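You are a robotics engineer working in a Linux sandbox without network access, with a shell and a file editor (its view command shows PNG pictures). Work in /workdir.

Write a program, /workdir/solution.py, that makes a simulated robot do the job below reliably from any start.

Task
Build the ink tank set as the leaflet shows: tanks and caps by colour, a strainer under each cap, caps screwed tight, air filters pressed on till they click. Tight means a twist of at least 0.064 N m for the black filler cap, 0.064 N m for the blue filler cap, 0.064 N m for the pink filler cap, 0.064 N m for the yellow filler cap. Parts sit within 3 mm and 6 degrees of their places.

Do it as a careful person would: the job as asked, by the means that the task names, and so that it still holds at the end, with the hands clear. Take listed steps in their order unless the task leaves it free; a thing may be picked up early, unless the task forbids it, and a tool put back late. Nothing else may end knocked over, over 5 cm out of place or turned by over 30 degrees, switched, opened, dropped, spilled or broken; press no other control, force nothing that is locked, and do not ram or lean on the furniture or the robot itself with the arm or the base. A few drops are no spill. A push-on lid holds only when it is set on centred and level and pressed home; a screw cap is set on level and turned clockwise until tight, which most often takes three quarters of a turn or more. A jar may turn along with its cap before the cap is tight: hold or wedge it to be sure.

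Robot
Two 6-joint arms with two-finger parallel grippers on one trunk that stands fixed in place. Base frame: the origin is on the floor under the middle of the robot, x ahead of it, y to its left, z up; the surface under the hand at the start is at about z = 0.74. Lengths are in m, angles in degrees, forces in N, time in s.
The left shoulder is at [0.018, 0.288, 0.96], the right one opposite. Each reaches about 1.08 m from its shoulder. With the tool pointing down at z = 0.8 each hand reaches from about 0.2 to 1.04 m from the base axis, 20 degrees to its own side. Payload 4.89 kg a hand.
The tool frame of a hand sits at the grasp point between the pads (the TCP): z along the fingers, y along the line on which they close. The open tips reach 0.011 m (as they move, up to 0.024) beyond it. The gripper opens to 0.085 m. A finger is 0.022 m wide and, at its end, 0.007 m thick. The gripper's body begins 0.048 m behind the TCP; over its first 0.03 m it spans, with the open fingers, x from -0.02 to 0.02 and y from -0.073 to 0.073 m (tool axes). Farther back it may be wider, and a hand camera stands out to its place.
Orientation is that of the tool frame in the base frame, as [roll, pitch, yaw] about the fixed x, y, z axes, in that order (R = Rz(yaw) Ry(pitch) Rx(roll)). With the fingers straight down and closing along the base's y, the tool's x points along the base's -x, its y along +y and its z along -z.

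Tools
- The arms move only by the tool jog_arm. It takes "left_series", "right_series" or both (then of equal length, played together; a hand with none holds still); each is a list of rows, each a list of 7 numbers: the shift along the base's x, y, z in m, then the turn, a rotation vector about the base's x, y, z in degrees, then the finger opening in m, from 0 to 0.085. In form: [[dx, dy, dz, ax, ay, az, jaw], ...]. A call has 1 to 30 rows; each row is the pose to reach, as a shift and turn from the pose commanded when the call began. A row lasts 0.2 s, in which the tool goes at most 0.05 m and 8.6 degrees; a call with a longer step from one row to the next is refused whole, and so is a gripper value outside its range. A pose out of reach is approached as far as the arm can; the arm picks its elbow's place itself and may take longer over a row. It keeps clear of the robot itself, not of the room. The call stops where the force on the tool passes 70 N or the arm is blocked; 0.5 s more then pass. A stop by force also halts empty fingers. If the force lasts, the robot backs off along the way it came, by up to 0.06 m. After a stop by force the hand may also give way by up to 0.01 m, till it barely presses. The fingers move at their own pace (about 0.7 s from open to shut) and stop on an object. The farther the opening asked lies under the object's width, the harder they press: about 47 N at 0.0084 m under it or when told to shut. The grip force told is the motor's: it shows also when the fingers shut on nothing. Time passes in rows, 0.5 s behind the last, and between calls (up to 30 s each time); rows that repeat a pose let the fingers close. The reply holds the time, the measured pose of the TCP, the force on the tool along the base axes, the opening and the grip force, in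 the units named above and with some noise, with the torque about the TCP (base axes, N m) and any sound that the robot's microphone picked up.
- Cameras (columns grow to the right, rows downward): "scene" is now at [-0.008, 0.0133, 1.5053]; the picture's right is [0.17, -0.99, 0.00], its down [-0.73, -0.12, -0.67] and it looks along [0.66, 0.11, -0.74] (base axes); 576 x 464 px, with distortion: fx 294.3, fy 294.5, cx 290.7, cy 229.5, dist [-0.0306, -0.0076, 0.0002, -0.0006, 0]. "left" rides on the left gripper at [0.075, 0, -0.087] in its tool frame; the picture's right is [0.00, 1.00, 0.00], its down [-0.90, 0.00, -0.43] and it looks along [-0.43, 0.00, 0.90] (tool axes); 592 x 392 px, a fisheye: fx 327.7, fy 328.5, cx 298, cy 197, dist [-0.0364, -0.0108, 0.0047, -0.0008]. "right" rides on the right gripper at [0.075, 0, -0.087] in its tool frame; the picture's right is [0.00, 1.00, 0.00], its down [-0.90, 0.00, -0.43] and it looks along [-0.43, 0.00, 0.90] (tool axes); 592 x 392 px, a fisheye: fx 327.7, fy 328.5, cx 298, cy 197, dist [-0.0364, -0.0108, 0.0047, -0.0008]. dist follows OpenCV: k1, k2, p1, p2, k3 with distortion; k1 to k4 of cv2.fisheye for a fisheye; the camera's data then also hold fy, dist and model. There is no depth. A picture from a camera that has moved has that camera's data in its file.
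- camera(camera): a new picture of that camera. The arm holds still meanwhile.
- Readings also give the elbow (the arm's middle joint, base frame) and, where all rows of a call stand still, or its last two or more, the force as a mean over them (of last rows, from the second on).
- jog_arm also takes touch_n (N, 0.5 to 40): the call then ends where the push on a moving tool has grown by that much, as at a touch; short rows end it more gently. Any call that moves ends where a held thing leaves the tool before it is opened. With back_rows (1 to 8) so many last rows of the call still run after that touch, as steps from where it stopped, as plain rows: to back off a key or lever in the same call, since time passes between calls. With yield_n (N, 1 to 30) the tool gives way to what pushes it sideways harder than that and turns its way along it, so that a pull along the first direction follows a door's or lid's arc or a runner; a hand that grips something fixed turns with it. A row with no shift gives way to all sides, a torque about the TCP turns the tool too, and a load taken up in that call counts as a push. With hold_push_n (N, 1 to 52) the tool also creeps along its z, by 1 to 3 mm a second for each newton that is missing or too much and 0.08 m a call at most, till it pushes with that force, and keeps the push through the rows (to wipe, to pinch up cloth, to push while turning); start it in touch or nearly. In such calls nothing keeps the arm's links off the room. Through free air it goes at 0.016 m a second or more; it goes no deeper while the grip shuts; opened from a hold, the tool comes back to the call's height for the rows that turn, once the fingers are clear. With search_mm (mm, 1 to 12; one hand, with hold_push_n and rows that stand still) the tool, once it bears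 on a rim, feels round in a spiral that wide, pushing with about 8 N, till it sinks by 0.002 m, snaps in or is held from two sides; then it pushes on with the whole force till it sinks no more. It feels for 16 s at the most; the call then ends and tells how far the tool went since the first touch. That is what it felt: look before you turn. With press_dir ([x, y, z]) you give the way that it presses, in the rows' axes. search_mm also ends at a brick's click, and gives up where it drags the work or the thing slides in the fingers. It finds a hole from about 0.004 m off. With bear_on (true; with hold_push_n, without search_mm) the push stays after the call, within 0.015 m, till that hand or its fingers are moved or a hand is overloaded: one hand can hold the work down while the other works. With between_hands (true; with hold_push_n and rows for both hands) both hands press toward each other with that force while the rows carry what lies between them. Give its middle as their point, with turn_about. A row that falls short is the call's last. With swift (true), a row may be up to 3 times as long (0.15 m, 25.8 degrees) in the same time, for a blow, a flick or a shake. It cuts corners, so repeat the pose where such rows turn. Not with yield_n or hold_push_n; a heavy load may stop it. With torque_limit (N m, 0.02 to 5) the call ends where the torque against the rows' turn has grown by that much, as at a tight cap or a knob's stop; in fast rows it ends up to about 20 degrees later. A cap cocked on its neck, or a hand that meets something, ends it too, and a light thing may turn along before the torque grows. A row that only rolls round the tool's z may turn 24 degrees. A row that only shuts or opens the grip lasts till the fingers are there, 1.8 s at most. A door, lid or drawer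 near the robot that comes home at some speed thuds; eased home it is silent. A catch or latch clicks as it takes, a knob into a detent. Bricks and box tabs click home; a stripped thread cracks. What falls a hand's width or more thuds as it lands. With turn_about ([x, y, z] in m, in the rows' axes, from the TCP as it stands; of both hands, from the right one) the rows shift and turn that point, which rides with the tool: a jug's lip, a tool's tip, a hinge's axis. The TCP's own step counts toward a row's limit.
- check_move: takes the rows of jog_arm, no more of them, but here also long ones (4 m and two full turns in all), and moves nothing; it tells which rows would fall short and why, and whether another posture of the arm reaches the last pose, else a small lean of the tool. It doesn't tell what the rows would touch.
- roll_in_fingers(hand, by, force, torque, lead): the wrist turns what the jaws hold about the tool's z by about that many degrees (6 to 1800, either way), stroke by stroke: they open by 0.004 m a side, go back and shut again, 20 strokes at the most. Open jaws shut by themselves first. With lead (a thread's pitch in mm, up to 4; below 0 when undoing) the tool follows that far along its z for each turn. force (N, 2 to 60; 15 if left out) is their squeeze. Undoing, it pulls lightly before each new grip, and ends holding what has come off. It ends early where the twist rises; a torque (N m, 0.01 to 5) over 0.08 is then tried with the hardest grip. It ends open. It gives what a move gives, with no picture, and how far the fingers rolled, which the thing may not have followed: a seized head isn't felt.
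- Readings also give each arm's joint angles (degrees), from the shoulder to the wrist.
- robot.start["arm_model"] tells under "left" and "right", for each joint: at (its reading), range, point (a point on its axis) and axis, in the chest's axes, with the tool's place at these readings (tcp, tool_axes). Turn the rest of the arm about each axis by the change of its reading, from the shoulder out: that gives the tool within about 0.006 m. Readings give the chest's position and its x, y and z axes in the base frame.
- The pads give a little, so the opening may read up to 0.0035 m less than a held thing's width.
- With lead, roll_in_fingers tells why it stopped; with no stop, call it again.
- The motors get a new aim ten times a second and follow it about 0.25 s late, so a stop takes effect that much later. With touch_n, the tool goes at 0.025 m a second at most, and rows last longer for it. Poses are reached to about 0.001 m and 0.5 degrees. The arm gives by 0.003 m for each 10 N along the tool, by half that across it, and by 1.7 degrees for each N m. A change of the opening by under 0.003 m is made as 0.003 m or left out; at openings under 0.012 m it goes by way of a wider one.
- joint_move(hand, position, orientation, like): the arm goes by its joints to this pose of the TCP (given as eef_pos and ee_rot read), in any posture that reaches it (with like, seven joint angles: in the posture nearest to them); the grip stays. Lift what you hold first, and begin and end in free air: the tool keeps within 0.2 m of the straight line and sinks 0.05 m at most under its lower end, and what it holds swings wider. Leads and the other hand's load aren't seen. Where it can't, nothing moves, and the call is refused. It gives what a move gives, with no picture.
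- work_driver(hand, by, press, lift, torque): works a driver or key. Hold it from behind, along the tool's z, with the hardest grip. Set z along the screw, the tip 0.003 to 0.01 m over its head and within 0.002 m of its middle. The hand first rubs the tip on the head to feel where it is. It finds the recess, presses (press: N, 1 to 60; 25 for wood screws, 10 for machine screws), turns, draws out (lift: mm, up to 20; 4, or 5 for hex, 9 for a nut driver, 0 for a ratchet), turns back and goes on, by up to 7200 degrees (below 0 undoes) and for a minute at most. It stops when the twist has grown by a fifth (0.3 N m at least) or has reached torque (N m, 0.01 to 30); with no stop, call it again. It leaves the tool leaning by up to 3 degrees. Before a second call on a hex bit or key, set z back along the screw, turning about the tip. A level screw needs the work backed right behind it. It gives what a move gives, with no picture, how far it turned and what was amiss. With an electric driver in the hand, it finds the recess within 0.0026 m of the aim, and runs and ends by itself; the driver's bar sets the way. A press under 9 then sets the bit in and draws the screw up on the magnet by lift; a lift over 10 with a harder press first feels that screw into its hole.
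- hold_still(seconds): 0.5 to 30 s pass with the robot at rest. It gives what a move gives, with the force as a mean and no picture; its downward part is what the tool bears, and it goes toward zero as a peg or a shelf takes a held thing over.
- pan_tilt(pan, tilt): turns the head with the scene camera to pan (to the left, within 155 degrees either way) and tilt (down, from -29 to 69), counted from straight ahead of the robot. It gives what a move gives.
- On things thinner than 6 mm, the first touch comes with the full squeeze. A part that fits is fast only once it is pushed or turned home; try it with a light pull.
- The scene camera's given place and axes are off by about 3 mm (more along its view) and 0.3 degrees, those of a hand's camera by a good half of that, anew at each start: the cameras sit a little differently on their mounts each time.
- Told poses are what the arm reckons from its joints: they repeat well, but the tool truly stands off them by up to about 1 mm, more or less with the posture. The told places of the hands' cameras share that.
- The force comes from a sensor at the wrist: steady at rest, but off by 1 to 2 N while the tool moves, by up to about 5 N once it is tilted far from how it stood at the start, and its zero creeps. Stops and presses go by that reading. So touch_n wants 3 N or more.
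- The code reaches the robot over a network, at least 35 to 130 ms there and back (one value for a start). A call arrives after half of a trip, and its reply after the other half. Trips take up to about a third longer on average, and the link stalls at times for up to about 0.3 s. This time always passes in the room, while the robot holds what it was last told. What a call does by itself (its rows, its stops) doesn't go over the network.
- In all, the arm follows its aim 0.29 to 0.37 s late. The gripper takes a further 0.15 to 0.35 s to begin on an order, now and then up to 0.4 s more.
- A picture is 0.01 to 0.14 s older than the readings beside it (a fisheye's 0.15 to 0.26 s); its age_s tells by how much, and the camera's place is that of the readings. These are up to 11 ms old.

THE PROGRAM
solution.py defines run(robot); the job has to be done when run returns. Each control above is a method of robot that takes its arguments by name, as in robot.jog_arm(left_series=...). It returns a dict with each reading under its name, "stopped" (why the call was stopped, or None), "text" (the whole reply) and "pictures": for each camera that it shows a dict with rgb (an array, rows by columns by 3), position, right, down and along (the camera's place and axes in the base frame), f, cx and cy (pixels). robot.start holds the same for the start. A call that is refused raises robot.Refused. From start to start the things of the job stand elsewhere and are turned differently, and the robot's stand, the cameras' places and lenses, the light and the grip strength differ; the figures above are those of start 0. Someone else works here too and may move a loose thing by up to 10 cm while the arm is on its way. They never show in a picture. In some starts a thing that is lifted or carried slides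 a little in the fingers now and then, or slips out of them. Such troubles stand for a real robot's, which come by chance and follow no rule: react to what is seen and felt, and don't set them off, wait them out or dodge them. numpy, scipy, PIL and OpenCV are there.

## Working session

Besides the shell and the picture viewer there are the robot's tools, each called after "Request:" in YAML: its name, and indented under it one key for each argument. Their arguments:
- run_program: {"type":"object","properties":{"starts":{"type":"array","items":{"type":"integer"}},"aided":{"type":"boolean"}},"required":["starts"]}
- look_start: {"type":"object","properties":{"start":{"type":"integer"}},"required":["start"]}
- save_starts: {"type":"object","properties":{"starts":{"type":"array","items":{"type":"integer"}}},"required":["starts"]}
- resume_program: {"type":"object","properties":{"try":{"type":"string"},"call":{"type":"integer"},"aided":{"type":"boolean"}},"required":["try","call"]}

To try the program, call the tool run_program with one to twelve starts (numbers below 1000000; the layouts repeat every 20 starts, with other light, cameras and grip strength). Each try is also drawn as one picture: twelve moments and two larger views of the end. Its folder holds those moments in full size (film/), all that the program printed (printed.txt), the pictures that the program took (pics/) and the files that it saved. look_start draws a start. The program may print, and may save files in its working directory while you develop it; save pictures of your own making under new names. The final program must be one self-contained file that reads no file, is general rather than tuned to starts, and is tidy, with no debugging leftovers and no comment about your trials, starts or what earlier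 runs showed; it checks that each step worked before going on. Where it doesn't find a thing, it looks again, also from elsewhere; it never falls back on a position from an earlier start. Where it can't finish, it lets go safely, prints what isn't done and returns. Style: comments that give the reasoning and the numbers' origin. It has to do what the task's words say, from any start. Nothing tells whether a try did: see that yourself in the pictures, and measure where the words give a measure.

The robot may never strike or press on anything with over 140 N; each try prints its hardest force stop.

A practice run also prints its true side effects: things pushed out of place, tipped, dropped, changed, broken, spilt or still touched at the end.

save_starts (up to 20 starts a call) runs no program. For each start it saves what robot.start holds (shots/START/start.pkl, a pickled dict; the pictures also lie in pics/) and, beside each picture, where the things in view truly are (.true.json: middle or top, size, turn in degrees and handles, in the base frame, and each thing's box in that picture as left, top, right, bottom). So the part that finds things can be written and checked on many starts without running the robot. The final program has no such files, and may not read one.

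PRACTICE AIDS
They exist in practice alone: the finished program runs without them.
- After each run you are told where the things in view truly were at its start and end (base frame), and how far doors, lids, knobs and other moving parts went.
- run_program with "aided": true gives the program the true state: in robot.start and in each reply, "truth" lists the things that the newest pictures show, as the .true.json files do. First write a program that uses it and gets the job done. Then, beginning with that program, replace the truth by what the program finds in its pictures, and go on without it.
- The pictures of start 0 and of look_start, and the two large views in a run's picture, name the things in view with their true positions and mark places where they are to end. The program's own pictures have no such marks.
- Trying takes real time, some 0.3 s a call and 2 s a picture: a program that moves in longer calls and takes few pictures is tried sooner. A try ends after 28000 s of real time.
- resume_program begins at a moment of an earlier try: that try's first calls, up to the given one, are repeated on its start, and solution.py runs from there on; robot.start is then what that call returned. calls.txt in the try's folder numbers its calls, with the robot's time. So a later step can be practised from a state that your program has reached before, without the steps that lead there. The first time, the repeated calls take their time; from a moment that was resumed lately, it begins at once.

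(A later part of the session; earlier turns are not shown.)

```bash
cd /workdir; cat src/30_parts.py src/40_views.py
```

```text
# ---------------------------------------------------------------- the parts
# Sizes are in mm, measured in close pictures. Each frame has its origin under the part's middle,
# z up, and -y toward the front of the finished set (the holder's label ledge).

INKS = ("black", "blue", "pink", "yellow")      # the leaflet's order, K C M Y
BAYS, PITCH = (-78, -26, 26, 78), 52            # x of the bays' middles, and their spacing
BAY_FLOOR, RIM = 8, 28                          # heights in the holder
SHOULDER, NECK_TOP, PIN_TOP = 70, 92, 83        # heights on a tank
NECK_Y, PIN_Y = -11, 18
PLATE_THICK = 5
COLLAR, STRAINER_TOP = 17, 25                   # a strainer hangs by its collar
CAP_TOP, FILTER_TOP = 24.6, 20
PLATE_TOP = BAY_FLOOR + SHOULDER + PLATE_THICK

# How each kind is handled, in mm.
#   grip, bite: the height on the part that the pads hold, and how far the tips go past it
#   widths:     what the jaws meet along the part's y and along its x
#   squeeze:    how far under the width the jaws are told to go (4 gives 18 N, 6.5 gives 27 N)
#   seat:       y and z of its place in the holder
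#   rest:       how far above that place the fingers leave it, to be screwed or pressed home
#   entry:      how far above `rest` it lands if it misses its hole
#   slack:      how far above `rest` it may stop and still be in its hole
#   play:       the step between tries at that hole, a little less than the hole's free width
#   aside:      the hand's shift (tool x, y) at which the camera sees the place past the part
Way = namedtuple("Way", "grip bite widths squeeze seat rest entry slack play aside")
WAYS = {
    "tank": Way(58, 12, (56, 36), 6, (0, BAY_FLOOR), 0, RIM - BAY_FLOOR, 8, 1.8, (-60, 0)),
    "plate": Way(2.5, 5.5, (55, 204), 6, (0, BAY_FLOOR + SHOULDER), 3, 19, 2.8, 1.4, (0, 70)),
    "strainer": Way(21.5, 3, (20.2, 20.2), 4.2, (NECK_Y, PLATE_TOP), 0, COLLAR, 7, 1.6, (-10, 0)),
    "cap": Way(17, 6, (28.8, 28.8), 6.5, (NECK_Y, 86), 6, 16.2, 5, 1.3, (-16, 0)),
    "filter": Way(13.5, 6, (17.2, 17.2), 7, (PIN_Y, 84), 1.3, 5.7, 2.8, 1.1, (-3, 0)),
}


class Part:
    """A thing on the table. `colour` is the one to look for first, `anchor` the middle of that
    colour, and `rests` the ways in which it can lie (the usual one first). `pose` is where it is,
    if that is known, `trace` where it last was, and `seat` its place in the holder's frame once
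    it is fitted. `misses` counts the failed grips at it."""

    def __init__(self, kind, name, shape, colour, anchor, rests, is_round=False):
        self.kind, self.name, self.shape, self.colour = kind, name, shape, colour
        self.anchor, self.rests, self.is_round = np.array(anchor) * MM, rests, is_round
        self.corners = np.concatenate([piece.corners for piece in shape])
        self.radius = norm(self.corners).max()
        self.way = WAYS.get(kind)
        self.pose = self.trace = self.seat = None
        self.misses = 0

    @property
    def upright(self):
        return lean_of(self.pose) < 20

    @property
    def heights(self):
        return carry(self.pose, self.corners)[:, 2]

    def hull(self):
        """Points all over the box that holds the part."""
        return surface_points([Box(*zip(self.corners.min(0) / MM, self.corners.max(0) / MM), None)],
                              10 * MM)

    def gaps(self, points):
        """Each point's distance from the part; a rough one if all are far off."""
        local = carry(inv(self.pose), points)
        rough = norm(local) - self.radius
        return rough if rough.min() > 0.08 else np.min([s.gap(local) for s in self.shape], 0)


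def lying(height, *rotation):
    return shift(z=height * MM) @ turn(*rotation)


def make_holder():
    shape = [Box((-104.5, 104.5), (-34.4, 34.4), (0, RIM), "black"),
             Box((-104.5, 104.5), (-52.4, -34), (0, 6), "black")]
    shape += [Mark((32.5, 15.7), (x, -43.5, 6), ink, "label") for x, ink in zip(BAYS, INKS)]
    return Part("holder", "holder", shape, "black", (0, 0, 20), [np.eye(4)])


def make_tank(ink):
    shape = [Box((-17.9, 17.9), (-27.9, 27.9), (3, SHOULDER), "white"),
             Box((-15, 15), (-25, 25), (0, 3), None),
             Cylinder(11, (SHOULDER, NECK_TOP), ink, at=(0, NECK_Y)),
             Cylinder(4.8, (SHOULDER, 76), None, at=(0, PIN_Y)),
             Cylinder(2.3, (76, PIN_TOP), None, at=(0, PIN_Y)),
             Mark(7.8, (0, NECK_Y, NECK_TOP), None, None if ink == "black" else ink, hole=True),
             Mark((30, 45), (0, -27.9, 45.5), None, facing=(90, 0, 0)),
             Mark((35.8, 10), (0, 27.9, 61), ink, facing=(-90, 0, 0))]
    shape += [Mark((10, 53.8), (side * 17.9, 1, 61), ink, facing=(0, side * 90, 0))
              for side in (-1, 1)]
    rests = [np.eye(4), lying(18, 0, 90, 0), lying(18, 0, -90, 0),
             lying(28, 90, 0, 0), lying(28, -90, 0, 0)]
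    return Part("tank", ink + " tank", shape, ink, (0, NECK_Y, 84), rests)


def socket(part, tank):
    """What this part first has to pass on its tank: the air pin, the neck or the strainer's head."""
    if part.kind == "filter":
        return [Mark(2.3, (0, PIN_Y, PIN_TOP), "white", "label")]
    if part.kind == "strainer":
        return [tank.shape[2], tank.shape[5]]
    head, _, mouth = make_strainer().shape
    return [Shifted(piece, np.array([0, NECK_Y, NECK_TOP - COLLAR]) * MM) for piece in (head, mouth)]


def make_plate():
    shape = [Box((-102, 102), (-27.5, 27.5), (0, PLATE_THICK), "grey")]
    for x, (y, radius) in itertools.product(BAYS, ((NECK_Y, 12), (PIN_Y, 5.8))):
        shape.append(Mark(radius, (x, y, PLATE_THICK), "hole", "grey", hole=True))
    return Part("plate", "cover plate", shape, "grey", (0, 0, 2.5), [lying(12), np.eye(4)])


def make_strainer():
    shape = [Cylinder(10.2, (COLLAR, STRAINER_TOP), "green"), Cylinder(6.4, (0, COLLAR), "mesh"),
             Mark(6.5, (0, 0, STRAINER_TOP), None, "green", hole=True)]
    rests = [np.eye(4), lying(STRAINER_TOP, 180, 0, 0), lying(6.3, 0, 78, 0)]
    return Part("strainer", "strainer", shape, "green", (0, 0, 22), rests, True)


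def make_cap(ink):
    shape = [Cylinder(14.6, (0, CAP_TOP), ink), Mark(12, (0, 0, 0), None, facing=(180, 0, 0))]
    rests = [np.eye(4), lying(CAP_TOP, 180, 0, 0), lying(14.5, 0, 90, 0)]
    return Part("cap", ink + " cap", shape, ink, (0, 0, 13), rests, True)


def make_filter():
    shape = [Cylinder(8.6, (9, 19.1), "orange"), Cylinder(6.85, (0, 9), "orange"),
             Mark(2.55, (0, 0, 20.9), None, "white"), Mark(4, (0, 0, 0), None, facing=(180, 0, 0))]
    rests = [np.eye(4), lying(FILTER_TOP, 180, 0, 0), lying(8.6, 0, 90, 0)]
    return Part("filter", "air filter", shape, "orange", (0, 0, 11), rests, True)


def make_rack():
    shape = [Box((-100, 100), (-18, 18), (0, 17), "brown")]
    shape += [Mark(8, (x, 0, 17), None) for x in BAYS]
    return Part("rack", "strainer rack", shape, "brown", (0, 0, 12), [np.eye(4)])


def make_stand():
    """The two rails on which the plate lies at first, and the low battens between them."""
    shape = [Box((x - 6, x + 6), (-40, 40), (0, 12), "brown") for x in (-64, 64)]
    shape += [Box((-64, 64), (y - 5, y + 5), (0, 4), "brown") for y in (-29, 29)]
    return Part("stand", "plate stand", shape, "brown", (0, 0, 4), [np.eye(4)])


def make_leaflet():
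    """An A3 sheet on a card that leans back by 30 degrees."""
    shape = [Box((-210, 210), (0, 4), (0, 307), "paper")]
    return Part("leaflet", "leaflet", shape, "white", (0, 0, 150), [turn(x=-30)])


# ---------------------------------------------------------------- pictures

WOOD = np.array([195.0, 155.0, 100.0], np.float32)    # every picture is scaled to this table colour


def table_colour(rgb):
    """The table fills much of every picture, so it serves as the white balance card."""
    r, g, b = (rgb[::4, ::4].reshape(-1, 3) + 1).T
    tan = (r > 70) & (np.abs(g / r - 0.79) < 0.1) & (np.abs(b / r - 0.52) < 0.16)
    return np.median(np.stack([r, g, b], 1)[tan], 0) if tan.mean() > 0.03 else WOOD


def colour_shares(rgb):
    """How well (0 to 1) each pixel has each colour. The limits lie between the table's ratios
    (green / red 0.79, blue / red 0.51) and the parts', as they show in light and shade."""
    def rising(value, low, high):
        return np.clip((value - low) / (high - low), 0, 1)

    r, g, b = np.moveaxis(rgb + 4, -1, 0)
    top = np.maximum(np.maximum(r, g), b)
    neutral = rising(np.minimum(np.minimum(r, g), b) / top, 0.60, 0.70)
    lit = rising(top, 45, 65)
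    shares = {
        "yellow": rising(b / g, 0.56, 0.44) * rising(g / r, 0.66, 0.73) * rising(g / r, 1.12, 1.02)
        * rising(top, 90, 120),
        "orange": rising(g / r, 0.73, 0.67) * rising(b / g, 0.9, 0.78) * rising(top, 80, 110),
        "pink": rising(g / r, 0.68, 0.56) * rising(b / g, 0.9, 1.1) * lit,
        "blue": rising(b / r, 1.25, 1.6) * rising(b / g, 0.9, 1.05) * lit,
        "green": rising(g / r, 1.0, 1.15) * rising(b / g, 0.92, 0.82) * rising(top, 25, 40),
        "white": neutral * rising(top, 125, 160),
        "grey": rising(b / r, 0.78, 0.88) * rising(b / r, 1.4, 1.25) * rising(g / r, 0.8, 0.88)
        * rising(top, 88, 104) * rising(top, 215, 185),
        "black": np.maximum(neutral * rising(top, 120, 100), rising(top, 72, 55)),
        "table": rising(np.abs(g / r - 0.79), 0.1, 0.06) * rising(np.abs(b / r - 0.5), 0.17, 0.12)
        * rising(top, 70, 90),
    }
    shares["brown"] = rising(g / r, 0.74, 0.70) * rising(b / g, 0.9, 0.78) * lit
    return shares


def told_pose(picture):
    pose = shift(*picture["position"])
    axes = np.stack([picture["right"], picture["down"], picture["along"]], 1)
    pose[:3, :3] = Rotation.from_matrix(axes).as_matrix()
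    return pose


class View:
    """One picture with its camera's pose. `cover` lists the (shape, pose)s of the fingers and
    their load, which hide part of it."""

    def __init__(self, picture, pose, cover=()):
        self.rgb = picture["rgb"].astype(np.float32)
        self.pose = pose
        self.focal = np.array([picture["f"], picture.get("fy", picture["f"])])
        self.centre = np.array([picture["cx"], picture["cy"]])
        self.dist = np.array(picture["dist"], float)
        self.fisheye = picture["model"] == "fisheye"
        self.cover = list(cover)
        self.rgb *= WOOD / table_colour(self.rgb)
        self.colours = colour_shares(cv2.GaussianBlur(self.rgb, (0, 0), 0.7))

    @property
    def eye(self):
        return self.pose[:3, 3]

    def pixels(self, points, camera=None):
        x, y, z = np.moveaxis(carry(inv(self.pose if camera is None else camera), points), -1, 0)
        k = self.dist
        if self.fisheye:
            r = np.maximum(np.hypot(x, y), 1e-9)
            angle = np.minimum(np.arctan2(r, z), 1.4)
            a2 = angle * angle
            scale = angle * (1 + a2 * (k[0] + a2 * (k[1] + a2 * (k[2] + a2 * k[3])))) / r
            u, v = x * scale, y * scale
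        else:
            a, b = (np.clip(c / np.maximum(z, 1e-6), -1.4, 1.4) for c in (x, y))
            r2 = a * a + b * b
            scale = 1 + r2 * (k[0] + r2 * (k[1] + r2 * k[4]))
            u = a * scale + 2 * k[2] * a * b + k[3] * (r2 + 2 * a * a)
            v = b * scale + 2 * k[3] * a * b + k[2] * (r2 + 2 * b * b)
        return np.stack([u, v], -1) * self.focal + self.centre

    def rays(self, pixels):
        matrix = np.eye(3)
        matrix[[0, 1], [0, 1]], matrix[:2, 2] = self.focal, self.centre
        undo = cv2.fisheye.undistortPoints if self.fisheye else cv2.undistortPoints
        flat = undo(np.array(pixels, float).reshape(-1, 1, 2), matrix, self.dist)[:, 0]
        return unit(np.c_[flat, np.ones(len(flat))] @ self.pose[:3, :3].T)

    def on_level(self, pixels, z):
        rays = self.rays(pixels)
        return self.eye + rays * ((z - self.eye[2]) / np.minimum(rays[:, 2:], -1e-3))

    def sample(self, image, pixels):
        grid = np.asarray(pixels, np.float32)
        grid = grid[None] if grid.ndim == 2 else grid
        out = cv2.remap(image, grid, None, cv2.INTER_LINEAR, borderMode=cv2.BORDER_REPLICATE)
        return out[0] if np.ndim(pixels) == 2 else out

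    def shows(self, points, others=()):
        """Which points are in the picture and not behind the fingers or the (shape, pose)s."""
        pixels = self.pixels(points)
        size = np.array(self.rgb.shape[1::-1])
        seen = ((pixels > 4) & (pixels < size - 5)).all(-1)
        if self.fisheye:
            seen &= norm(pixels - self.centre) < 0.98 * self.focal[0]   # its corners are black
        for shape, pose in [*others, *self.cover]:
            eye = carry(inv(pose), self.eye)
            sight = carry(inv(pose), points) - eye
            seen &= first_hit(shape, eye, unit(sight))[0] > norm(sight) - 0.3 * MM
        return seen


# The mix of red, green and blue in which each colour stands out above all that lies round it.
STANDS_OUT = {
    "black": (-0.45, -0.45, -0.1), "white": (-0.15, 0.15, 1.0), "label": (0.33, 0.34, 0.33),
    "grey": (-0.8, 0.0, 1.0), "yellow": (0.3, 0.6, -1.0), "pink": (0.7, -1.0, 0.3),
    "blue": (-1.0, 0.2, 0.8), "green": (-1.0, 1.0, 0.0), "orange": (1.0, -0.7, -0.5),
    "mesh": (-0.8, 0.0, 1.0), "paper": (-0.15, 0.15, 1.0), "brown": (0.6, -1.0, -0.2),
}


def expected_edges(view, shape, pose, others=()):
    """The outline points of a part that should show in the view: in the part's frame, in
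    pixels, their outward normals in the picture, and their colour mixes."""
    eye = carry(inv(pose), view.eye)
    drawn = [k for k, piece in enumerate(shape) if piece.edge in STANDS_OUT]
    outlines = [shape[k].outline(eye) for k in drawn]
    owner = np.repeat(drawn, [len(outline[0]) for outline in outlines])
    points, tangents, outward = joined(outlines)
    across = unit(np.cross(tangents, points - eye))
    across *= np.sign((across * outward).sum(1))[:, None]
    colours = np.array([piece.colour for piece in shape] + [""])
    flat = np.array([piece.flat for piece in shape])[owner]
    keep = view.shows(carry(pose, points), others)
    # A mark has to be in sight on both sides of its rim. A solid has to be the first thing met
    # just inside its outline, with nothing nearer or of its own colour just outside.
    for side in (-1, 1):
        sight = points + side * MM * np.where(flat[:, None], 0.8 * outward, 0.6 * across) - eye
        distance, met = first_hit(shape, eye, unit(sight))
        solid = met == owner if side < 0 else (
            (colours[met] != colours[owner]) & (distance > norm(sight) - 2 * MM))
        keep &= np.where(flat, distance > norm(sight) - 0.3 * MM, solid)
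    mixes = np.array([STANDS_OUT.get(piece.edge, (0, 0, 0)) for piece in shape])[owner[keep]]
    points, tangents, across = points[keep], tangents[keep], across[keep]
    pixels = view.pixels(carry(pose, points))
    along = view.pixels(carry(pose, points + 0.1 * MM * tangents)) - pixels
    normals = unit(along[:, ::-1] * [1, -1])
    out = view.pixels(carry(pose, points + 0.1 * MM * across)) - pixels
    return points, pixels, normals * np.sign((normals * out).sum(1))[:, None], mixes


def find_edges(view, pixels, normals, mixes, reach):
    """Along each normal, within `reach` pixels: where the colour falls off most steeply, and
    by how much (grey levels over two pixels)."""
    if not len(pixels):
        return np.zeros(0), np.zeros(0)
    steps = np.arange(-2 * reach - 3, 2 * reach + 4) / 2
    line = pixels[:, None] + steps[:, None] * normals[:, None]
    beside = normals[:, None, ::-1] * [1, -1]
    rgb = sum(view.sample(view.rgb, line + k * beside) for k in (-1, 0, 1)) / 3
    profile = np.einsum("nsc,nc->ns", rgb, mixes)
    fall, steps = profile[:, :-4] - profile[:, 4:], steps[2:-2]
    middle = fall[:, 1:-1]
    peaks = np.where((middle >= fall[:, :-2]) & (middle >= fall[:, 2:]), middle, 0)
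    best = (peaks * (1 - 0.4 * (steps[1:-1] / reach) ** 2)).argmax(1)      # the nearer the better
    rows = np.arange(len(best))
    a, b, c = (fall[rows, best + k] for k in range(3))
    fraction = np.clip((a - c) / np.minimum(2 * (a - 2 * b + c), -1e-6), -0.5, 0.5)
    return steps[best + 1] + fraction / 2, peaks[rows, best]


EDGE_CONTRAST = 10     # grey levels; wood grain and picture noise stay below this
EDGE_NOISE = 1.5       # pixels; counted generously, since neighbouring points err together
NARROW, WIDE = (8, 5, 3, 2, 2), (20, 20, 14, 10, 7, 5, 3, 2, 2)      # a fit's reach, round by round


def edge_share(view, shape, pose, others=()):
    """The share of a part's outline that lies on an edge in the picture, whatever its colours."""
    _, pixels, normals, _ = expected_edges(view, shape, pose, others)
    if not len(pixels):
        return 0.0
    inner, outer = (view.sample(view.rgb, pixels + side * normals) for side in (-1.5, 1.5))
    offsets, strength = find_edges(view, pixels, normals, unit(inner - outer), 2)
    return np.mean((strength > EDGE_CONTRAST) & (np.abs(offsets) < 1))


def colour_share(view, part, pose, others):
    """How much of the part that should show its telling colour in the picture does so."""
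    pixels = view.pixels(carry(pose, part.corners))
    pixels = np.stack(np.meshgrid(*np.linspace(pixels.min(0), pixels.max(0), 40).T), -1).reshape(-1, 2)
    rays = view.rays(pixels)
    distance, met = first_hit(part.shape, carry(inv(pose), view.eye), rays @ pose[:3, :3])
    own = np.array([piece.colour == part.colour for piece in part.shape] + [False])[met]
    own[own] = view.shows(view.eye + rays[own] * distance[own, None], others)
    return view.sample(view.colours[part.colour], pixels)[own].sum() / max(own.sum(), 1)


class Fit:
    """A part's pose fitted to its outline in one or more views.

    `freedom` is how far it may be from the first guess, along and about its own axes (mm and
    degrees). With `mount_freedom` the camera's mounting is fitted along with it. `score` is the
    share of the outline that was found within a pixel of its place."""

    def __init__(self, views, shape, pose, freedom, reaches=NARROW, others=(),
                 mount_freedom=(0,) * 6):
        spread = np.array([*freedom, *mount_freedom], float)
        free = np.flatnonzero(spread)
        state = np.zeros(12)
        cameras = [view.pose for view in views]

        def misses(state, matches):
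            moved = nudged(pose, state[:6])
            return np.concatenate([
                ((view.pixels(carry(moved, points), nudged(camera, state[6:])) - found)
                 * normals).sum(1)
                for view, camera, (points, found, normals) in zip(views, cameras, matches)])

        self.score, self.count = 0.0, 0
        for reach in reaches:
            matches, strengths = [], []
            for view in views:
                points, pixels, normals, mixes = expected_edges(
                    view, shape, nudged(pose, state[:6]), others)
                offsets, strength = find_edges(view, pixels, normals, mixes, reach)
                matches.append((points, pixels + offsets[:, None] * normals, normals))
                strengths.append(strength)
            trust = np.clip(np.concatenate(strengths) / EDGE_CONTRAST - 1, 0, 1)
            if trust.sum() < 8:
                self.score = 0.0
                break
            miss = misses(state, matches)
            slope = np.stack([(misses(state + 0.01 * np.eye(12)[k], matches) - miss) / 0.01
                              for k in free], 1) * spread[free]
            for width in (reach, reach / 2, reach / 4, reach / 4):      # ever stricter on strays
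                weight = trust / (1 + (miss / width) ** 2) ** 2 / EDGE_NOISE ** 2
                step = -np.linalg.solve(slope.T @ (slope * weight[:, None]) + np.eye(len(free)),
                                        slope.T @ (miss * weight) + state[free] / spread[free])
                state[free] += step * spread[free]
                miss = miss + slope @ step
            for view, camera in zip(views, cameras):
                view.pose = nudged(camera, state[6:])
            self.count = len(miss)
            self.score = float(np.mean((trust > 0) & (np.abs(miss) < 1.0)))
        self.pose, self.step = nudged(pose, state[:6]), state[:6]
        self.mount = nudged(np.eye(4), state[6:])
```

```bash
cd /workdir; cat src/50_search.py src/55_bench.py
```

```text
# ---------------------------------------------------------------- finding a part in a picture

WORKPLACE = np.array([[0.25, -0.65], [1.25, 0.95]])       # x, y bounds of the table, with room


def free_pixels(view, others, level):
    """The share of each pixel that sees down to that level, past the fingers and known things."""
    height, width = view.rgb.shape[:2]
    pixels = np.stack(np.meshgrid(np.arange(0.5, width, 2), np.arange(0.5, height, 2)), -1)
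    spots = view.on_level(pixels.reshape(-1, 2), level)
    free = view.shows(spots, others) & in_workplace(spots, 0.2)
    return cv2.resize(free.reshape(pixels.shape[:2]).astype(np.float32), (width, height))


def in_workplace(spots, margin=0.0):
    return ((spots[:, :2] > WORKPLACE[0] - margin) & (spots[:, :2] < WORKPLACE[1] + margin)).all(1)


class Matcher:
    """Compares a part, painted in its colours, with the picture round one pixel."""

    SIZE, SLACK = 26, 9      # the painted patch's radius and how far it is slid, in cells

    def __init__(self, view, part, pixel, free, floor):
        self.view, self.part, self.pixel, self.floor = view, part, pixel, floor
        distance = norm(view.on_level([pixel], floor + part.anchor[2])[0] - view.eye)
        radius = norm(part.corners - part.anchor).max() * view.focal[0] / distance
        self.cell = (1.15 * radius + 4) / self.SIZE
        steps = np.arange(-self.SIZE - self.SLACK, self.SIZE + self.SLACK + 1) * self.cell
        grid = pixel + np.stack(np.meshgrid(steps, steps), -1)
        inner = grid[self.SLACK:-self.SLACK, self.SLACK:-self.SLACK]
        self.rays = view.rays(inner.reshape(-1, 2)).reshape(*inner.shape[:2], 3)
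        self.free = view.sample(free, grid)
        self.names = np.array([piece.colour or "any" for piece in part.shape] + [""])
        self.shares = {}
        for colour in set(self.names) & {"paper", *view.colours}:
            image = view.colours["white" if colour == "paper" else colour]
            image = cv2.blur(image, (max(1, round(self.cell)),) * 2)
            self.shares[colour] = view.sample(image, grid) * self.free

    def placed(self, rest, yaw, pixel):
        pose = standing((0, 0), yaw, self.floor) @ rest
        anchor = carry(pose, self.part.anchor)
        return shift(*(self.view.on_level([pixel], anchor[2])[0] - anchor)) @ pose

    def match(self, rest, yaw):
        """The best overlap (0 to 1) of each colour's painted and seen area, and its pixel."""
        def summed(image, mask):
            return np.maximum(cv2.matchTemplate(image, mask.astype(np.float32), cv2.TM_CCORR), 0)

        pose = self.placed(rest, yaw, self.pixel)
        met = first_hit(self.part.shape, carry(inv(pose), self.view.eye), self.rays @ pose[:3, :3])[1]
        painted = self.names[met]
        halo = ndimage.binary_dilation(met >= 0, iterations=5) & (painted != "any")
        total = weights = telling = 1e-6
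        for colour, share in self.shares.items():
            own = painted == colour
            if own.sum() > 3:
                area = summed(self.free, own)
                overlap = summed(share, own) / (area + summed(share, halo & ~own) + 1)
                total, weights = total + overlap * np.sqrt(area), weights + np.sqrt(area)
                if colour == self.part.colour or colour == "paper":
                    telling = overlap
        in_view = summed(self.free, met >= 0) / max((met >= 0).sum(), 1)
        score = np.sqrt(telling * total / np.maximum(weights, 1)) * np.minimum(in_view / 0.75, 1)
        row, column = np.unravel_index(score.argmax(), score.shape)
        return score[row, column], self.pixel + (np.array([column, row]) - self.SLACK) * self.cell


def colour_patches(view, part, free, floor, near):
    """The middles of the patches that have the part's colour and aren't far too small for it."""
    least = {"holder": 2500, "plate": 2000, "rack": 1000, "leaflet": 10000}.get(part.kind, 60)  # mm2
    mask = (view.colours[part.colour] * free > 0.5).astype(np.uint8)
    if least > 100:
        mask = cv2.morphologyEx(mask, cv2.MORPH_OPEN, np.ones((3, 3), np.uint8))
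    _, _, stats, middles = cv2.connectedComponentsWithStats(mask)
    if len(middles) < 2:
        return []
    spots = view.on_level(middles[1:], floor + part.anchor[2])
    areas = stats[1:, cv2.CC_STAT_AREA] * (norm(spots - view.eye) / view.focal[0] / MM) ** 2
    good = (areas > least) & in_workplace(spots)
    if near is not None:
        good &= norm(spots[:, :2] - near[:2]) < 0.2
    return middles[1:][good][np.argsort(-areas[good])][:12]


def search(view, part, others, rests, floor, near):
    """Where the part may be in the view: a list of (quality, pose). The quality is the overlap
    of the colours times the share of the outline that was found."""
    # A strainer's head may stand over the rack, which must not mask it.
    free = free_pixels(view, others, floor + (COLLAR + 1 if part.kind == "strainer" else 1) * MM)
    is_long = norm(part.corners[:, :2]).max() > 0.05
    found = []
    for pixel in colour_patches(view, part, free, floor, near):
        matcher = Matcher(view, part, pixel, free, floor)
        for rest in rests:
            spins = part.is_round and abs(rest[2, 2]) > 0.99
            trials = sorted(((*matcher.match(rest, yaw), yaw)
                             for yaw in ([0] if spins else range(0, 360, 15))), key=lambda t: -t[0])
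            # The colours tell a short thing's turn only roughly, and a long thing looks much alike
            # from both ends: the outline has to decide.
            turned = [t for t in trials if abs(wrap(t[2] - trials[0][2])) > 150]
            for overlap, spot, yaw in trials[:1] + turned[:1] if is_long else trials[:6]:
                if overlap < max(0.3, 0.75 * trials[0][0]):
                    continue
                for step in (6, 3, 1.5) if is_long else (0,):
                    closer = Matcher(view, part, spot, free, floor)
                    overlap, spot, yaw = max(((*closer.match(rest, other), other)
                                              for other in {yaw - step, yaw, yaw + step}),
                                             key=lambda t: t[0])
                pose = closer.placed(rest, yaw, spot)
                fit = Fit([view], part.shape, pose, resting_freedom(part, pose), (5, 3, 2, 2), others)
                found.append((float(overlap) * fit.score, fit.pose))
    return found


def resting_freedom(part, pose):
    """A resting part may be off along the table and about the vertical, and hardly otherwise."""
    vertical = np.abs(pose[2, :3]) > 0.8
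    freedom = np.r_[np.where(vertical, 0.3, 6.0), np.where(vertical, 6.0, 0.3)]
    if part.is_round:
        freedom[5] = 0
    return freedom


# ---------------------------------------------------------------- what is known of the table

class Bench:
    """All the things on the table, with their poses as far as they are known."""

    def __init__(self):
        self.leaflet, self.rack, self.stand = make_leaflet(), make_rack(), make_stand()
        self.holder, self.plate = make_holder(), make_plate()
        self.tanks = [make_tank(ink) for ink in INKS]
        self.caps = [make_cap(ink) for ink in INKS]
        self.strainers = [make_strainer() for _ in INKS]
        self.filters = [make_filter() for _ in INKS]
        # Each group is masked before the next is sought: the leaflet shows parts, necks look like
        # caps, and any tank has black print.
        self.groups = [[self.leaflet], [self.holder], [self.plate],
                       *([tank] for tank in self.tanks[::-1]), [self.rack],
                       *([cap] for cap in self.caps[::-1]), self.strainers, self.filters]
        self.parts = [part for group in self.groups for part in group] + [self.stand]
        self.carried = None
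        self.seen_at = []

    def known(self, *but):
        return [part for part in self.parts if part.pose is not None and part not in but]

    def others(self, *but):
        return [(part.shape, part.pose) for part in self.known(*but)]

    def fitted(self):
        return [part for part in self.parts if part.seat is not None]

    def gaps(self, points, *but):
        """Each point's distance from the things. The leaflet is known less well, by 6 mm."""
        return np.min([np.ones(len(points))] + [part.gaps(points) - (part is self.leaflet) * 6 * MM
                                                for part in self.known(*but)], 0)

    def over_table(self, spots):
        """Which spots (x, y) are surely over the table: those among where things have stood."""
        if len(self.seen_at) < 4:
            return np.zeros(spots.shape[:-1], bool)
        return Delaunay(self.seen_at).find_simplex(spots) >= 0

    def whole_set(self):
        """The holder with all that is fitted, as one part."""
        shape = self.holder.shape + [Shifted(piece, part.seat[:3, 3])
                                     for part in self.fitted() for piece in part.shape]
        if self.plate.seat is None:
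            return Part("holder", "holder", shape, "black", (0, 0, 20), [np.eye(4)])
        return Part("holder", "holder", shape, "grey", (0, 0, PLATE_TOP), [np.eye(4)])

    def put(self, part, pose):
        """Note a pose, or with None that it isn't known. Fitted parts go with the holder."""
        if pose is not None:
            part.trace = pose[:3, 3]
            if part is self.holder:
                pose = standing(part.trace, yaw_of(pose))
        part.pose = pose
        if part is self.holder:
            for fitted in self.fitted():
                self.put(fitted, None if pose is None else pose @ fitted.seat)

    def confirm(self, part, view):
        """Whether the view shows the part within a few mm of its pose, which is then corrected."""
        shape, own = part.shape, [part]
        if part is self.holder:
            shape, own = self.whole_set().shape, [part, *self.fitted()]
        others = self.others(*own)
        resting = resting_freedom(part, part.pose)
        fit = Fit([view], shape, part.pose, resting, NARROW, others)
        if fit.score < 0.7:
            fit = max(fit, Fit([view], shape, part.pose, resting, WIDE, others), key=lambda f: f.score)
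        if fit.score < 0.7 and part.kind in ("tank", "plate"):      # it may be propped on something
            free = Fit([view], shape, part.pose, (8, 8, 8, 12, 12, 12), WIDE + NARROW, others)
            if free.score > max(0.65, fit.score + 0.15) \
                    and carry(free.pose, part.corners)[:, 2].min() > TABLE - 5 * MM:
                fit = free
        if fit.count < 20 or fit.score < (0.4 if part is self.holder else 0.55):
            return False
        if part in (self.holder, self.plate):       # these look much the same a bay farther on
            here, *beside = (edge_share(view, shape, fit.pose @ shift(bays * PITCH * MM), others)
                             for bays in (0, -1, 1))
            if max(beside) > here + 0.04:
                return False
        self.put(part, fit.pose)
        return True

    def locate(self, views, fallen=False, only=None):
        """Seek the missing things in the views, or `only` one kind near its trace; with
        `fallen`, however they may lie."""
        for group in self.groups:
            wanted = [part for part in group if part.pose is None and part.seat is None
                      and part is not self.carried and only in (None, part)]
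            if not wanted:
                continue
            part = self.whole_set() if wanted[0] is self.holder else wanted[0]
            rests = part.rests if fallen else part.rests[:1]
            floors = [TABLE]
            if fallen and part.way and self.holder.pose is not None:        # or on top of the set
                floors.append(TABLE + (RIM if self.plate.seat is None else PLATE_TOP) * MM)
            usable = [view for view in views if view.fisheye or part is self.leaflet]
            others, near = self.others(), only and only.trace
            sightings = [[found for floor in floors
                          for found in search(view, part, others, rests, floor, near)]
                         for view in usable]
            for pose in self.believed(part, usable, sightings):
                if wanted and self.has_room(part, pose):
                    self.put(wanted.pop(0), pose)
                    self.seen_at.append(pose[:2, 3])
            if part is self.leaflet and part.pose is not None:      # one view leaves its range vague
                self.put(part, Fit(views, part.shape, part.pose, (20, 20, 20, 1, 3, 3), WIDE * 2).pose)
            if part is self.plate and part.pose is not None and self.stand.pose is None:
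                self.stand.pose = standing(part.trace, yaw_of(part.pose))

    def believed(self, part, views, sightings):
        """The sighted poses, those first that the views agree on best. A view that has a pose in
        full sight and doesn't show the part there counts against it."""
        others, ranked = self.others(), []
        for quality, pose in itertools.chain(*sightings):
            votes, weights = [], []
            for view, seen in zip(views, sightings):
                vote = max([q for q, other in seen if alike(part, pose, other)], default=0.0)
                clear = view.shows(carry(pose, part.corners), others).mean() > 0.9
                votes.append(vote)
                weights.append((vote > 0 or clear) / norm(view.eye - pose[:3, 3]) ** 2)
            support = np.average(votes, weights=weights) if quality > 0 else 0.0
            if quality > 0.25 and support > 0.17:
                ranked.append((support + 0.2 * quality, pose))
        return [pose for _, pose in sorted(ranked, key=lambda r: -r[0])]

    def has_room(self, part, pose):
        """Whether the part could be there: if raised, over the holder; not in another thing; and
        not so near one of its kind that it may be the same one, seen from elsewhere."""
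        middle = carry(pose, [part.corners.mean(0)])
        if carry(pose, part.corners)[:, 2].min() > TABLE + (RIM - 5) * MM and (
                self.holder.pose is None
                or self.holder.gaps(np.array([[*middle[0, :2], TABLE + RIM * MM]]))[0] > 3 * MM):
            return False
        supports = (self.rack, self.stand) if lean_of(pose) < 20 else ()
        return all(other.gaps(middle)[0] > (12 if other.name == part.name else 4) * MM
                   for other in self.known(*supports))


def alike(part, a, b):
    """Whether two sightings from different places can be of the same thing lying the same way."""
    reach, axis = 0.012 + 0.06 * part.radius, 2 if part.is_round or part.kind == "leaflet" else 0
    cosine = a[:3, axis] @ b[:3, axis]
    return (norm(a[:3, 3] - b[:3, 3]) < reach and abs(a[2, 3] - b[2, 3]) < 6 * MM
            and (abs(cosine) if part.kind == "rack" else cosine) > 0.9)
```

```bash
cd /workdir; cat src/60_hand.py src/70_plans.py
```

```text
# ---------------------------------------------------------------- moving a hand

DOWN = np.diag([-1.0, 1.0, -1.0, 1.0])     # the tool pointing down, its camera toward the robot
OPEN = 0.085
GIVE = np.array([0.15, 0.15, 0.3]) * MM    # how far the arm gives for each newton


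class Setback(Exception):
    """A step didn't work. The part in work is looked at afresh and tried again."""


def tool_at(point, yaw=0.0, pitch=0.0):
    """A tool pose; `pitch` swings the fingers forward, away from the camera's side."""
    return shift(*point) @ turn(z=yaw) @ turn(y=-pitch) @ DOWN


def tool_yaw(tool):
    return np.degrees(np.arctan2(-tool[0, 1], tool[1, 1]))


def tool_lean(tool):
    return 180 - lean_of(tool)


def raised(pose, height):
    return shift(z=height) @ pose


def at_height(pose, z):
    return raised(pose, z - pose[2, 3])


class Hand:
    """One arm with its gripper and camera. The arm's sizes are those of robot.start["arm_model"]:
    links of 0.425 and 0.392 m, a wrist 0.133 m to the side, 0.1 m out and 0.242 m to the TCP.

    `aim` is the commanded pose and `load` the part in the fingers. `held` and `mount` are the
    poses of that part and of the camera in the tool's frame."""

    def __init__(self, robot, name, readings):
        self.robot, self.name, self.readings = robot, name, readings
        self.side = 1 if name == "left" else -1
        self.base = np.array([0.06, 0.42 * self.side, 0.96])
        self.home = tool_at([0.47, 0.6 * self.side, 1.08])     # out of the other arm's way
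        self.aim, self.jaw = self.pose, OPEN
        self.mount = self.load = self.held = None
        self.calibrated = False
        self.sounds = []

    def reading(self, key):
        return self.readings[f"{self.name}_{key}"]

    @property
    def pose(self):
        pose = shift(*self.reading("eef_pos"))
        pose[:3, :3] = Rotation.from_euler("xyz", self.reading("ee_rot"), degrees=True).as_matrix()
        return pose

    @property
    def force(self):
        return np.array(self.reading("contact_force"))

    @property
    def twist(self):
        """The torque about the vertical, above 0 against a clockwise turn."""
        return self.reading("ft_torque")[2]

    @property
    def grips_something(self):
        """Empty jaws come within 2 mm of the opening asked for; every squeeze is 4 mm or more."""
        return self.reading("gripper_width") > self.jaw + 3 * MM

    def call(self, tool, **arguments):
        reply = getattr(self.robot, tool)(**arguments)
        self.readings.update(reply)
        if reply.get("heard"):
            self.sounds.append(str(reply["heard"]))
        return reply

    def heading(self, tool):
        """The direction in which the arm points when the tool has this pose."""
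        x, y, _ = carry(tool, [0, 0, -0.242]) - self.base
        return np.degrees(np.arctan2(y, x) + self.side * np.arcsin(min(0.133 / np.hypot(x, y), 1)))

    def roll(self, tool):
        """The last joint's angle, which has to stay within 175 degrees."""
        return wrap(tool_yaw(tool) - self.heading(tool))

    def wrist(self, tool):
        """The middles of the wrist's joints, from the tool to the forearm's end."""
        heading = np.radians(self.heading(tool))
        sideways = np.array([-np.sin(heading), np.cos(heading), 0])
        last = carry(tool, [0, 0, -0.242])
        middle = last - 0.1 * unit(np.cross(tool[:3, 2], sideways))
        return np.array([last, middle, middle - sideways * ((middle - self.base) @ sideways)])

    def stretch(self, tool):
        """How far the arm is stretched beyond 0.803 m, at which the elbow is still well bent."""
        return norm(self.wrist(tool)[2] - self.base) - 0.803

    def reaches(self, tool):
        """Within reach, and not so far across that it would meet the other arm at rest."""
        return (-0.55 < self.stretch(tool) <= 0 and abs(self.roll(tool)) < 168
                and tool[1, 3] * self.side > -0.28)

    def path(self, start, goal, pace=0.045, least=1):
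        """The poses of the rows from start to goal, turning the way that the last joint allows."""
        yaws = tool_yaw(start), tool_yaw(goal)
        swing = self.roll(goal) - self.roll(start) + wrap(self.heading(goal) - self.heading(start))
        tilts = [turn_between(DOWN, turn(z=-yaw) @ pose) for yaw, pose in zip(yaws, (start, goal))]
        way = goal[:3, 3] - start[:3, 3]
        count = int(max(norm(way) / pace, np.hypot(swing, norm(tilts[1] - tilts[0])) / 8)) + 1
        count = max(count, least)
        return [shift(*start[:3, 3] + way * s) @ turn(z=yaws[0] + swing * s)
                @ turn(*tilts[0] + (tilts[1] - tilts[0]) * s) @ DOWN
                for s in np.arange(1, count + 1) / count]

    def follow(self, poses, **options):
        """Play poses as rows, 30 a call. Returns why the hand was stopped, if it was."""
        for first in range(0, len(poses), 30):
            chunk = poses[first:first + 30]
            rows = [[*map(float, pose[:3, 3] - self.aim[:3, 3]),
                     *map(float, turn_between(self.aim, pose)), float(self.jaw)] for pose in chunk]
            stopped = self.call("jog_arm", **{self.name + "_series": rows}, **options)["stopped"]
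            if not stopped:
                self.reckon(chunk[-1])
                continue
            if "row's line" in stopped:
                self.reckon(min(chunk, key=lambda pose: norm(pose[:3, 3] - self.pose[:3, 3])))
            else:
                self.aim = self.pose
            return stopped
        return None

    def reckon(self, expected):
        """Rows count from the commanded pose, which isn't told. The joints move in steps of about
        1 mm or 0.5 degrees, so a smaller miss says little about it; a larger one is believed."""
        give = np.where(np.abs(self.force) > 3, self.force, 0) * GIVE
        miss = self.pose[:3, 3] - give - expected[:3, 3]
        twist = turn_between(expected, self.pose)
        self.aim = turn(*twist * np.where(np.abs(twist) > 0.8, 1, 0.2)) @ expected
        self.aim[:3, 3] = expected[:3, 3] + miss * np.where(np.abs(miss) > 1.2 * MM, 1, 0.2)

    def move(self, *goals, pace=0.045, rest=0, **options):
        poses = [self.aim]
        for goal in goals:
            poses += self.path(poses[-1], goal, pace)
        return self.follow(poses[1:] + poses[-1:] * rest, **options)

    def go(self, *goals, **options):
        """A move that must arrive, with its load."""
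        stopped = self.move(*goals, **options)
        if not stopped and norm(self.pose[:3, 3] - goals[-1][:3, 3]) > 3 * MM:
            stopped = self.move(goals[-1], **options)       # the arm was still giving at the start
        if self.load and not self.grips_something:
            raise Setback(f"the {self.load.name} slipped out of the fingers")
        if stopped or norm(self.pose[:3, 3] - goals[-1][:3, 3]) > 8 * MM:
            raise Setback(f"the {self.name} hand didn't get there: {stopped or 'out of reach'}")

    def set_jaw(self, opening):
        self.jaw = float(np.clip(opening, 0, OPEN))
        self.follow([self.aim] * 3)

    def spin(self, angle, step=22, **options):
        """Roll the tool clockwise, by `step` degrees a row at most."""
        angles = np.linspace(0, angle, int(abs(angle) / step) + 2)[1:]
        return self.follow([self.aim @ turn(z=angle) for angle in angles], **options)

    def ease(self):
        """Take back a push that is still commanded, or the hand would sink once it lets go."""
        if self.force[2] > 2.5:
            self.move(raised(self.aim, self.force[2] * GIVE[2]))

    def look(self):
        picture = self.call("camera", camera=self.name)["pictures"][self.name]
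        if self.mount is None:
            self.mount = inv(self.pose) @ told_pose(picture)
        fingers = gripper_shape(self.reading("gripper_width"))
        return View(picture, self.pose @ self.mount, [(fingers, self.pose)])


# ---------------------------------------------------------------- planning grips and ways

CLEAR = TABLE + 0.128      # 11 mm over the tallest thing but the leaflet: a cap not yet screwed down
LOW = TABLE + 0.035        # over any small part, even one that isn't where it was last seen
ROOM = -2.5 * MM           # the least room for the hand, whose model is oversized

CELL = 12 * MM             # ways and free spots are planned on a grid over the workplace
GRID = np.stack(np.meshgrid(*[np.arange(*ends, CELL) for ends in WORKPLACE.T], indexing="ij"), -1)

Grip = namedtuple("Grip", "hand tool width")       # `tool` is the tool's pose in the part's frame


def open_for(width):
    return width + 12 * MM


def lowest_tip(tool, width):
    """The height of the lowest corner of the finger tips, which are 22 mm by 7 mm."""
    corners = itertools.product((-0.011, 0.011), (-width / 2 - 0.007, width / 2 + 0.007),
                                [tip_reach(width)])
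    return carry(tool, list(corners))[:, 2].min()


def may_lean(tool, slack=0):
    """At 58 degrees the wrist comes near the table, and at 41 to its own side the camera does."""
    return tool_lean(tool) < 58 + slack and tool[2, 0] > -np.sin(np.radians(41 + slack))


def grips_on(part, hand, pitches):
    """The grips that close across the part's axis, with the tips off what it lies on. They close
    level on a round part, and follow the faces of one that may be propped on something. To get
    past what lies beside them, the plate can be taken off its middle and a fallen tank higher up."""
    way = part.way
    floor = part.heights.min() if part.is_round else TABLE
    yaws, askew = (range(0, 360, 15), 0.12) if part.is_round else (range(0, 360, 90), 0.5)
    alongs = (0, -35, 35, -70, 70) if part.kind == "plate" else (0,)
    lifts = (0, 7, 14) if part.kind == "tank" and not part.upright else (0,)
    for along, lift, yaw, pitch in itertools.product(alongs, lifts, yaws, pitches):
        width = way.widths[yaw % 180 != 0] * MM
        if open_for(width) > OPEN:
            continue
        tool = part.pose @ tool_at([along * MM, 0, way.grip * MM], yaw, pitch) \
            @ shift(z=way.bite * MM - tip_reach(width))
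        if abs(tool[2, 1]) < askew and may_lean(tool):
            tool = raised(tool, max(lift * MM, floor + 1.8 * MM - lowest_tip(tool, width)))
            if part.gaps(carry(tool, hand_points(round(open_for(width), 3)))).min() > ROOM:
                yield Grip(hand, inv(part.pose) @ tool, width)


def over(part, tool, width):
    """The tool pose raised until the tips are 10 mm above the part."""
    return raised(tool, part.heights.max() + 10 * MM - lowest_tip(tool, width))


def room_for(bench, hand, tool, width, *but):
    """How near the hand, opened for that width, and its wrist (joints of 60 mm radius) come to
    other things."""
    if not hand.reaches(tool):
        return -np.inf
    opening = round(open_for(width), 3) if width else 0.0
    points, wrist = carry(tool, hand_points(opening)), hand.wrist(tool)
    return min(bench.gaps(points, *but).min(), bench.gaps(wrist, *but).min() - 0.06,
               wrist[:, 2].min() - TABLE - 0.06)


def ranked_grips(bench, part, grips, least=ROOM):
    """The grips that can be made, best first: with 8 mm of room, little lean and little roll."""
    ranked = []
    for grip in grips:
        tool = part.pose @ grip.tool
        if grip.hand.reaches(over(part, tool, grip.width)):
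            room = room_for(bench, grip.hand, tool, grip.width, part)
            if room > least:
                ranked.append((-min(room / MM, 8) + tool_lean(tool) / 8
                               + abs(grip.hand.roll(tool)) / 60, grip))
    return [grip for _, grip in sorted(ranked, key=lambda r: r[0])]


def free_spots(bench, part, hand):
    """Up to 20 spots on the table that the hand reaches easily: first those with 8 cm of room
    round them that are near the holder."""
    grid = GRID[::2, ::2][bench.over_table(GRID[::2, ::2])]
    room = bench.gaps(np.c_[grid, np.full(len(grid), TABLE + 3 * MM)], part)
    room -= norm(part.corners[:, :2]).max()
    spots = []
    for k in np.argsort(0.15 * norm(grid - bench.holder.trace[:2]) - np.minimum(room, 0.08)):
        x, y = grid[k]
        if room[k] > 15 * MM and y * hand.side > -0.15 and hand.reaches(tool_at([x + 0.03, y, CLEAR])) \
                and all(norm(grid[k] - spot) > 0.035 for spot in spots):
            spots.append(grid[k])
    return spots[:20]


def pushes(bench, part):
    """The straight shifts that bring a part 30 mm clear of all things, the shortest first."""
    hull, found = carry(part.pose, part.hull), []
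    least = np.clip(bench.gaps(hull, part).min(), -2 * MM, 5 * MM) - 1 * MM
    for angle in range(0, 360, 10):
        for length in np.arange(0.02, 0.16, 0.01):
            way = turn(z=angle)[:3, 0] * length
            gap = bench.gaps(hull + way, part).min()
            if gap < least:
                break
            if gap > 0.03 and bench.over_table((hull.mean(0) + way)[:2]):
                found.append(way)
                break
    return sorted(found, key=norm)


def pusher_for(bench, part, hand, way):
    """A pose of the shut fingers, low behind the part, from which they have room for the push.
    The plate is too thin for that, and is dragged by its top."""
    points = carry(part.pose, part.corners)
    middle, forward = points.mean(0), unit(way)
    start = middle - forward * (((middle - points) @ forward).max() + 16 * MM)
    level = points[:, 2].min() + 2.5 * MM
    if part is bench.plate:
        start, level = middle, middle[2] + PLATE_THICK * MM
    for pitch, aside, swing in itertools.product((0, -25, 25, -40, 40), (0, -8, 8), (0, 180, 90, -90)):
        tool = tool_at(start + np.cross(UP, forward) * aside * MM,
                       np.degrees(np.arctan2(way[1], way[0])) + swing, pitch) @ shift(z=-tip_reach(0))
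        tool = raised(tool, level - lowest_tip(tool, 0))
        if room_for(bench, hand, tool, 0) > ROOM and all(
                room_for(bench, hand, shift(*way * share) @ tool, 0, part) > ROOM
                for share in (1, 0.75, 0.5, 0.25)):
            return tool
    return None


def viewpoint(hand, spot, swing):
    """A pose that pictures a spot on the table, tipped toward the arm's base as its reach needs."""
    tool = tool_at([*spot[:2], 1.0])
    tool = tool_at(tool[:3, 3], hand.heading(tool) + swing, -15)
    pivot = standing(spot)
    tip = pivot @ turn(*3 * unit(np.cross(UP, hand.base - spot))) @ inv(pivot)
    while hand.stretch(tool) > 0 and tool_lean(tool) < 35:
        tool = tip @ tool
    return aloft(hand, tool)


def aloft(hand, tool, level=CLEAR):
    """The pose raised until finger tips and load are above the level, and drawn back into reach."""
    low = lowest_tip(tool, hand.jaw)
    if hand.load:
        low = min(low, carry(tool @ hand.held, hand.load.corners)[:, 2].min())
    tool = raised(tool, max(0, level - low))
    while hand.stretch(tool) > 0:
        tool = shift(*unit((hand.base - tool[:3, 3])[:2]) * 3 * MM) @ tool
    return tool


def cells_of(points):
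    cells = np.round((np.asarray(points)[..., :2] - WORKPLACE[0]) / CELL).astype(int)
    return tuple(np.clip(cells, 0, np.array(GRID.shape[:2]) - 1).T)


def least_heights(bench, hand, poses):
    """For each cell, how high the TCP has to be for hand, wrist and load to pass 20 mm beside or
    10 mm over all things, leaning as in any of the poses and turned any way. The load is taken
    to have slid half out of the pads."""
    tall = [part for part in (bench.holder, *bench.tanks) if part is not hand.load]
    skims = hand.load and all(part.pose is not None for part in tall)
    tops = np.full(GRID.shape[:2], (LOW if skims else CLEAR) - 10 * MM)
    for part in bench.known():
        points = carry(part.pose, part.hull)
        np.maximum.at(tops, cells_of(points), points[:, 2])
        if part is bench.leaflet:       # it comes first, and is known less well
            tops = cv2.dilate(tops, np.ones((5, 5), np.uint8))
    body = hand_points(round(hand.jaw, 3))
    if hand.load:
        body = np.r_[body, carry(shift(z=hand.load.way.bite * MM) @ hand.held, hand.load.hull)]
    body = np.concatenate([body @ pose[:3, :3].T for pose in poses])
    wrist = np.concatenate([hand.wrist(pose) - pose[:3, 3] for pose in poses])
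    radii = np.r_[norm(body[:, :2]), norm(wrist[:, :2]) + 0.06] + 20 * MM
    depths = np.r_[-body[:, 2], 0.06 - wrist[:, 2]] + 10 * MM
    return np.max([cv2.dilate(tops, cv2.getStructuringElement(cv2.MORPH_ELLIPSE, (2 * ring + 1,) * 2))
                   + depths[radii > (ring - 0.5) * CELL].max()
                   for ring in range(1, round(radii.max() / CELL - 0.01) + 1)], 0)


def cheapest_line(costs, start, end):
    """The points of the grid on the cheapest way from start to end, given each cell's cost."""
    index = np.arange(costs.size).reshape(costs.shape)
    pairs = [(index[1:], index[:-1]), (index[:, 1:], index[:, :-1]),
             (index[1:, 1:], index[:-1, :-1]), (index[1:, :-1], index[:-1, 1:])]
    a, b = (np.concatenate([pair[k].ravel() for pair in pairs]) for k in (0, 1))
    points, costs = GRID.reshape(-1, 2), costs.ravel()
    graph = sparse.csr_matrix((norm(points[a] - points[b]) * (costs[a] + costs[b]), (a, b)),
                              shape=(costs.size,) * 2)
    onward = dijkstra(graph, False, index[cells_of(end)], return_predecessors=True)[1]
    cells = [index[cells_of(start)]]
    while onward[cells[-1]] >= 0:
        cells.append(onward[cells[-1]])
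    return points[cells]


def route(bench, hand, goal):
    """The poses from above the hand to the goal, or as near above it as is safe. An empty hand
    passes over all but the leaflet. A load goes round things and stays over the table, since
    what slips out at a hand's height bounces far."""
    start = hand.aim
    ends = np.array([start[:2, 3], goal[:2, 3]])
    heights = least_heights(bench, hand, hand.path(goal, start)[::-4] + [goal])
    costs = 0.02 + heights - heights.min()      # twice the way is as bad as 2 cm more height
    costs += norm(GRID - hand.base[:2]) > max(0.7, *norm(ends - hand.base[:2])) + CELL
    if hand.load:
        costs += 0.1 * ~bench.over_table(GRID)
    line = np.r_[ends[:1], cheapest_line(costs, *ends)[2:-2], ends[1:]]
    along = np.r_[0, np.cumsum(norm(np.diff(line, axis=0)))]
    poses = [start] + hand.path(start, goal, least=int(along[-1] / 0.04) + 1)
    marks = np.linspace(0, along[-1], 4 * len(poses) - 3)       # four to a step
    spots = np.stack([np.interp(marks, along, coordinate) for coordinate in line.T], 1)
    levels = ndimage.maximum_filter1d(heights[cells_of(spots)], 9)
    if not hand.load:
        levels = np.maximum(levels, np.linspace(start[2, 3], goal[2, 3], len(levels)))
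    poses = [shift(*[*spot, level] - pose[:3, 3]) @ pose
             for pose, spot, level in zip(poses, spots[::4], levels[::4])]
    if goal[2, 3] > levels[-1]:
        poses.append(goal)
    return [aloft(hand, pose, TABLE) for pose in poses]
```

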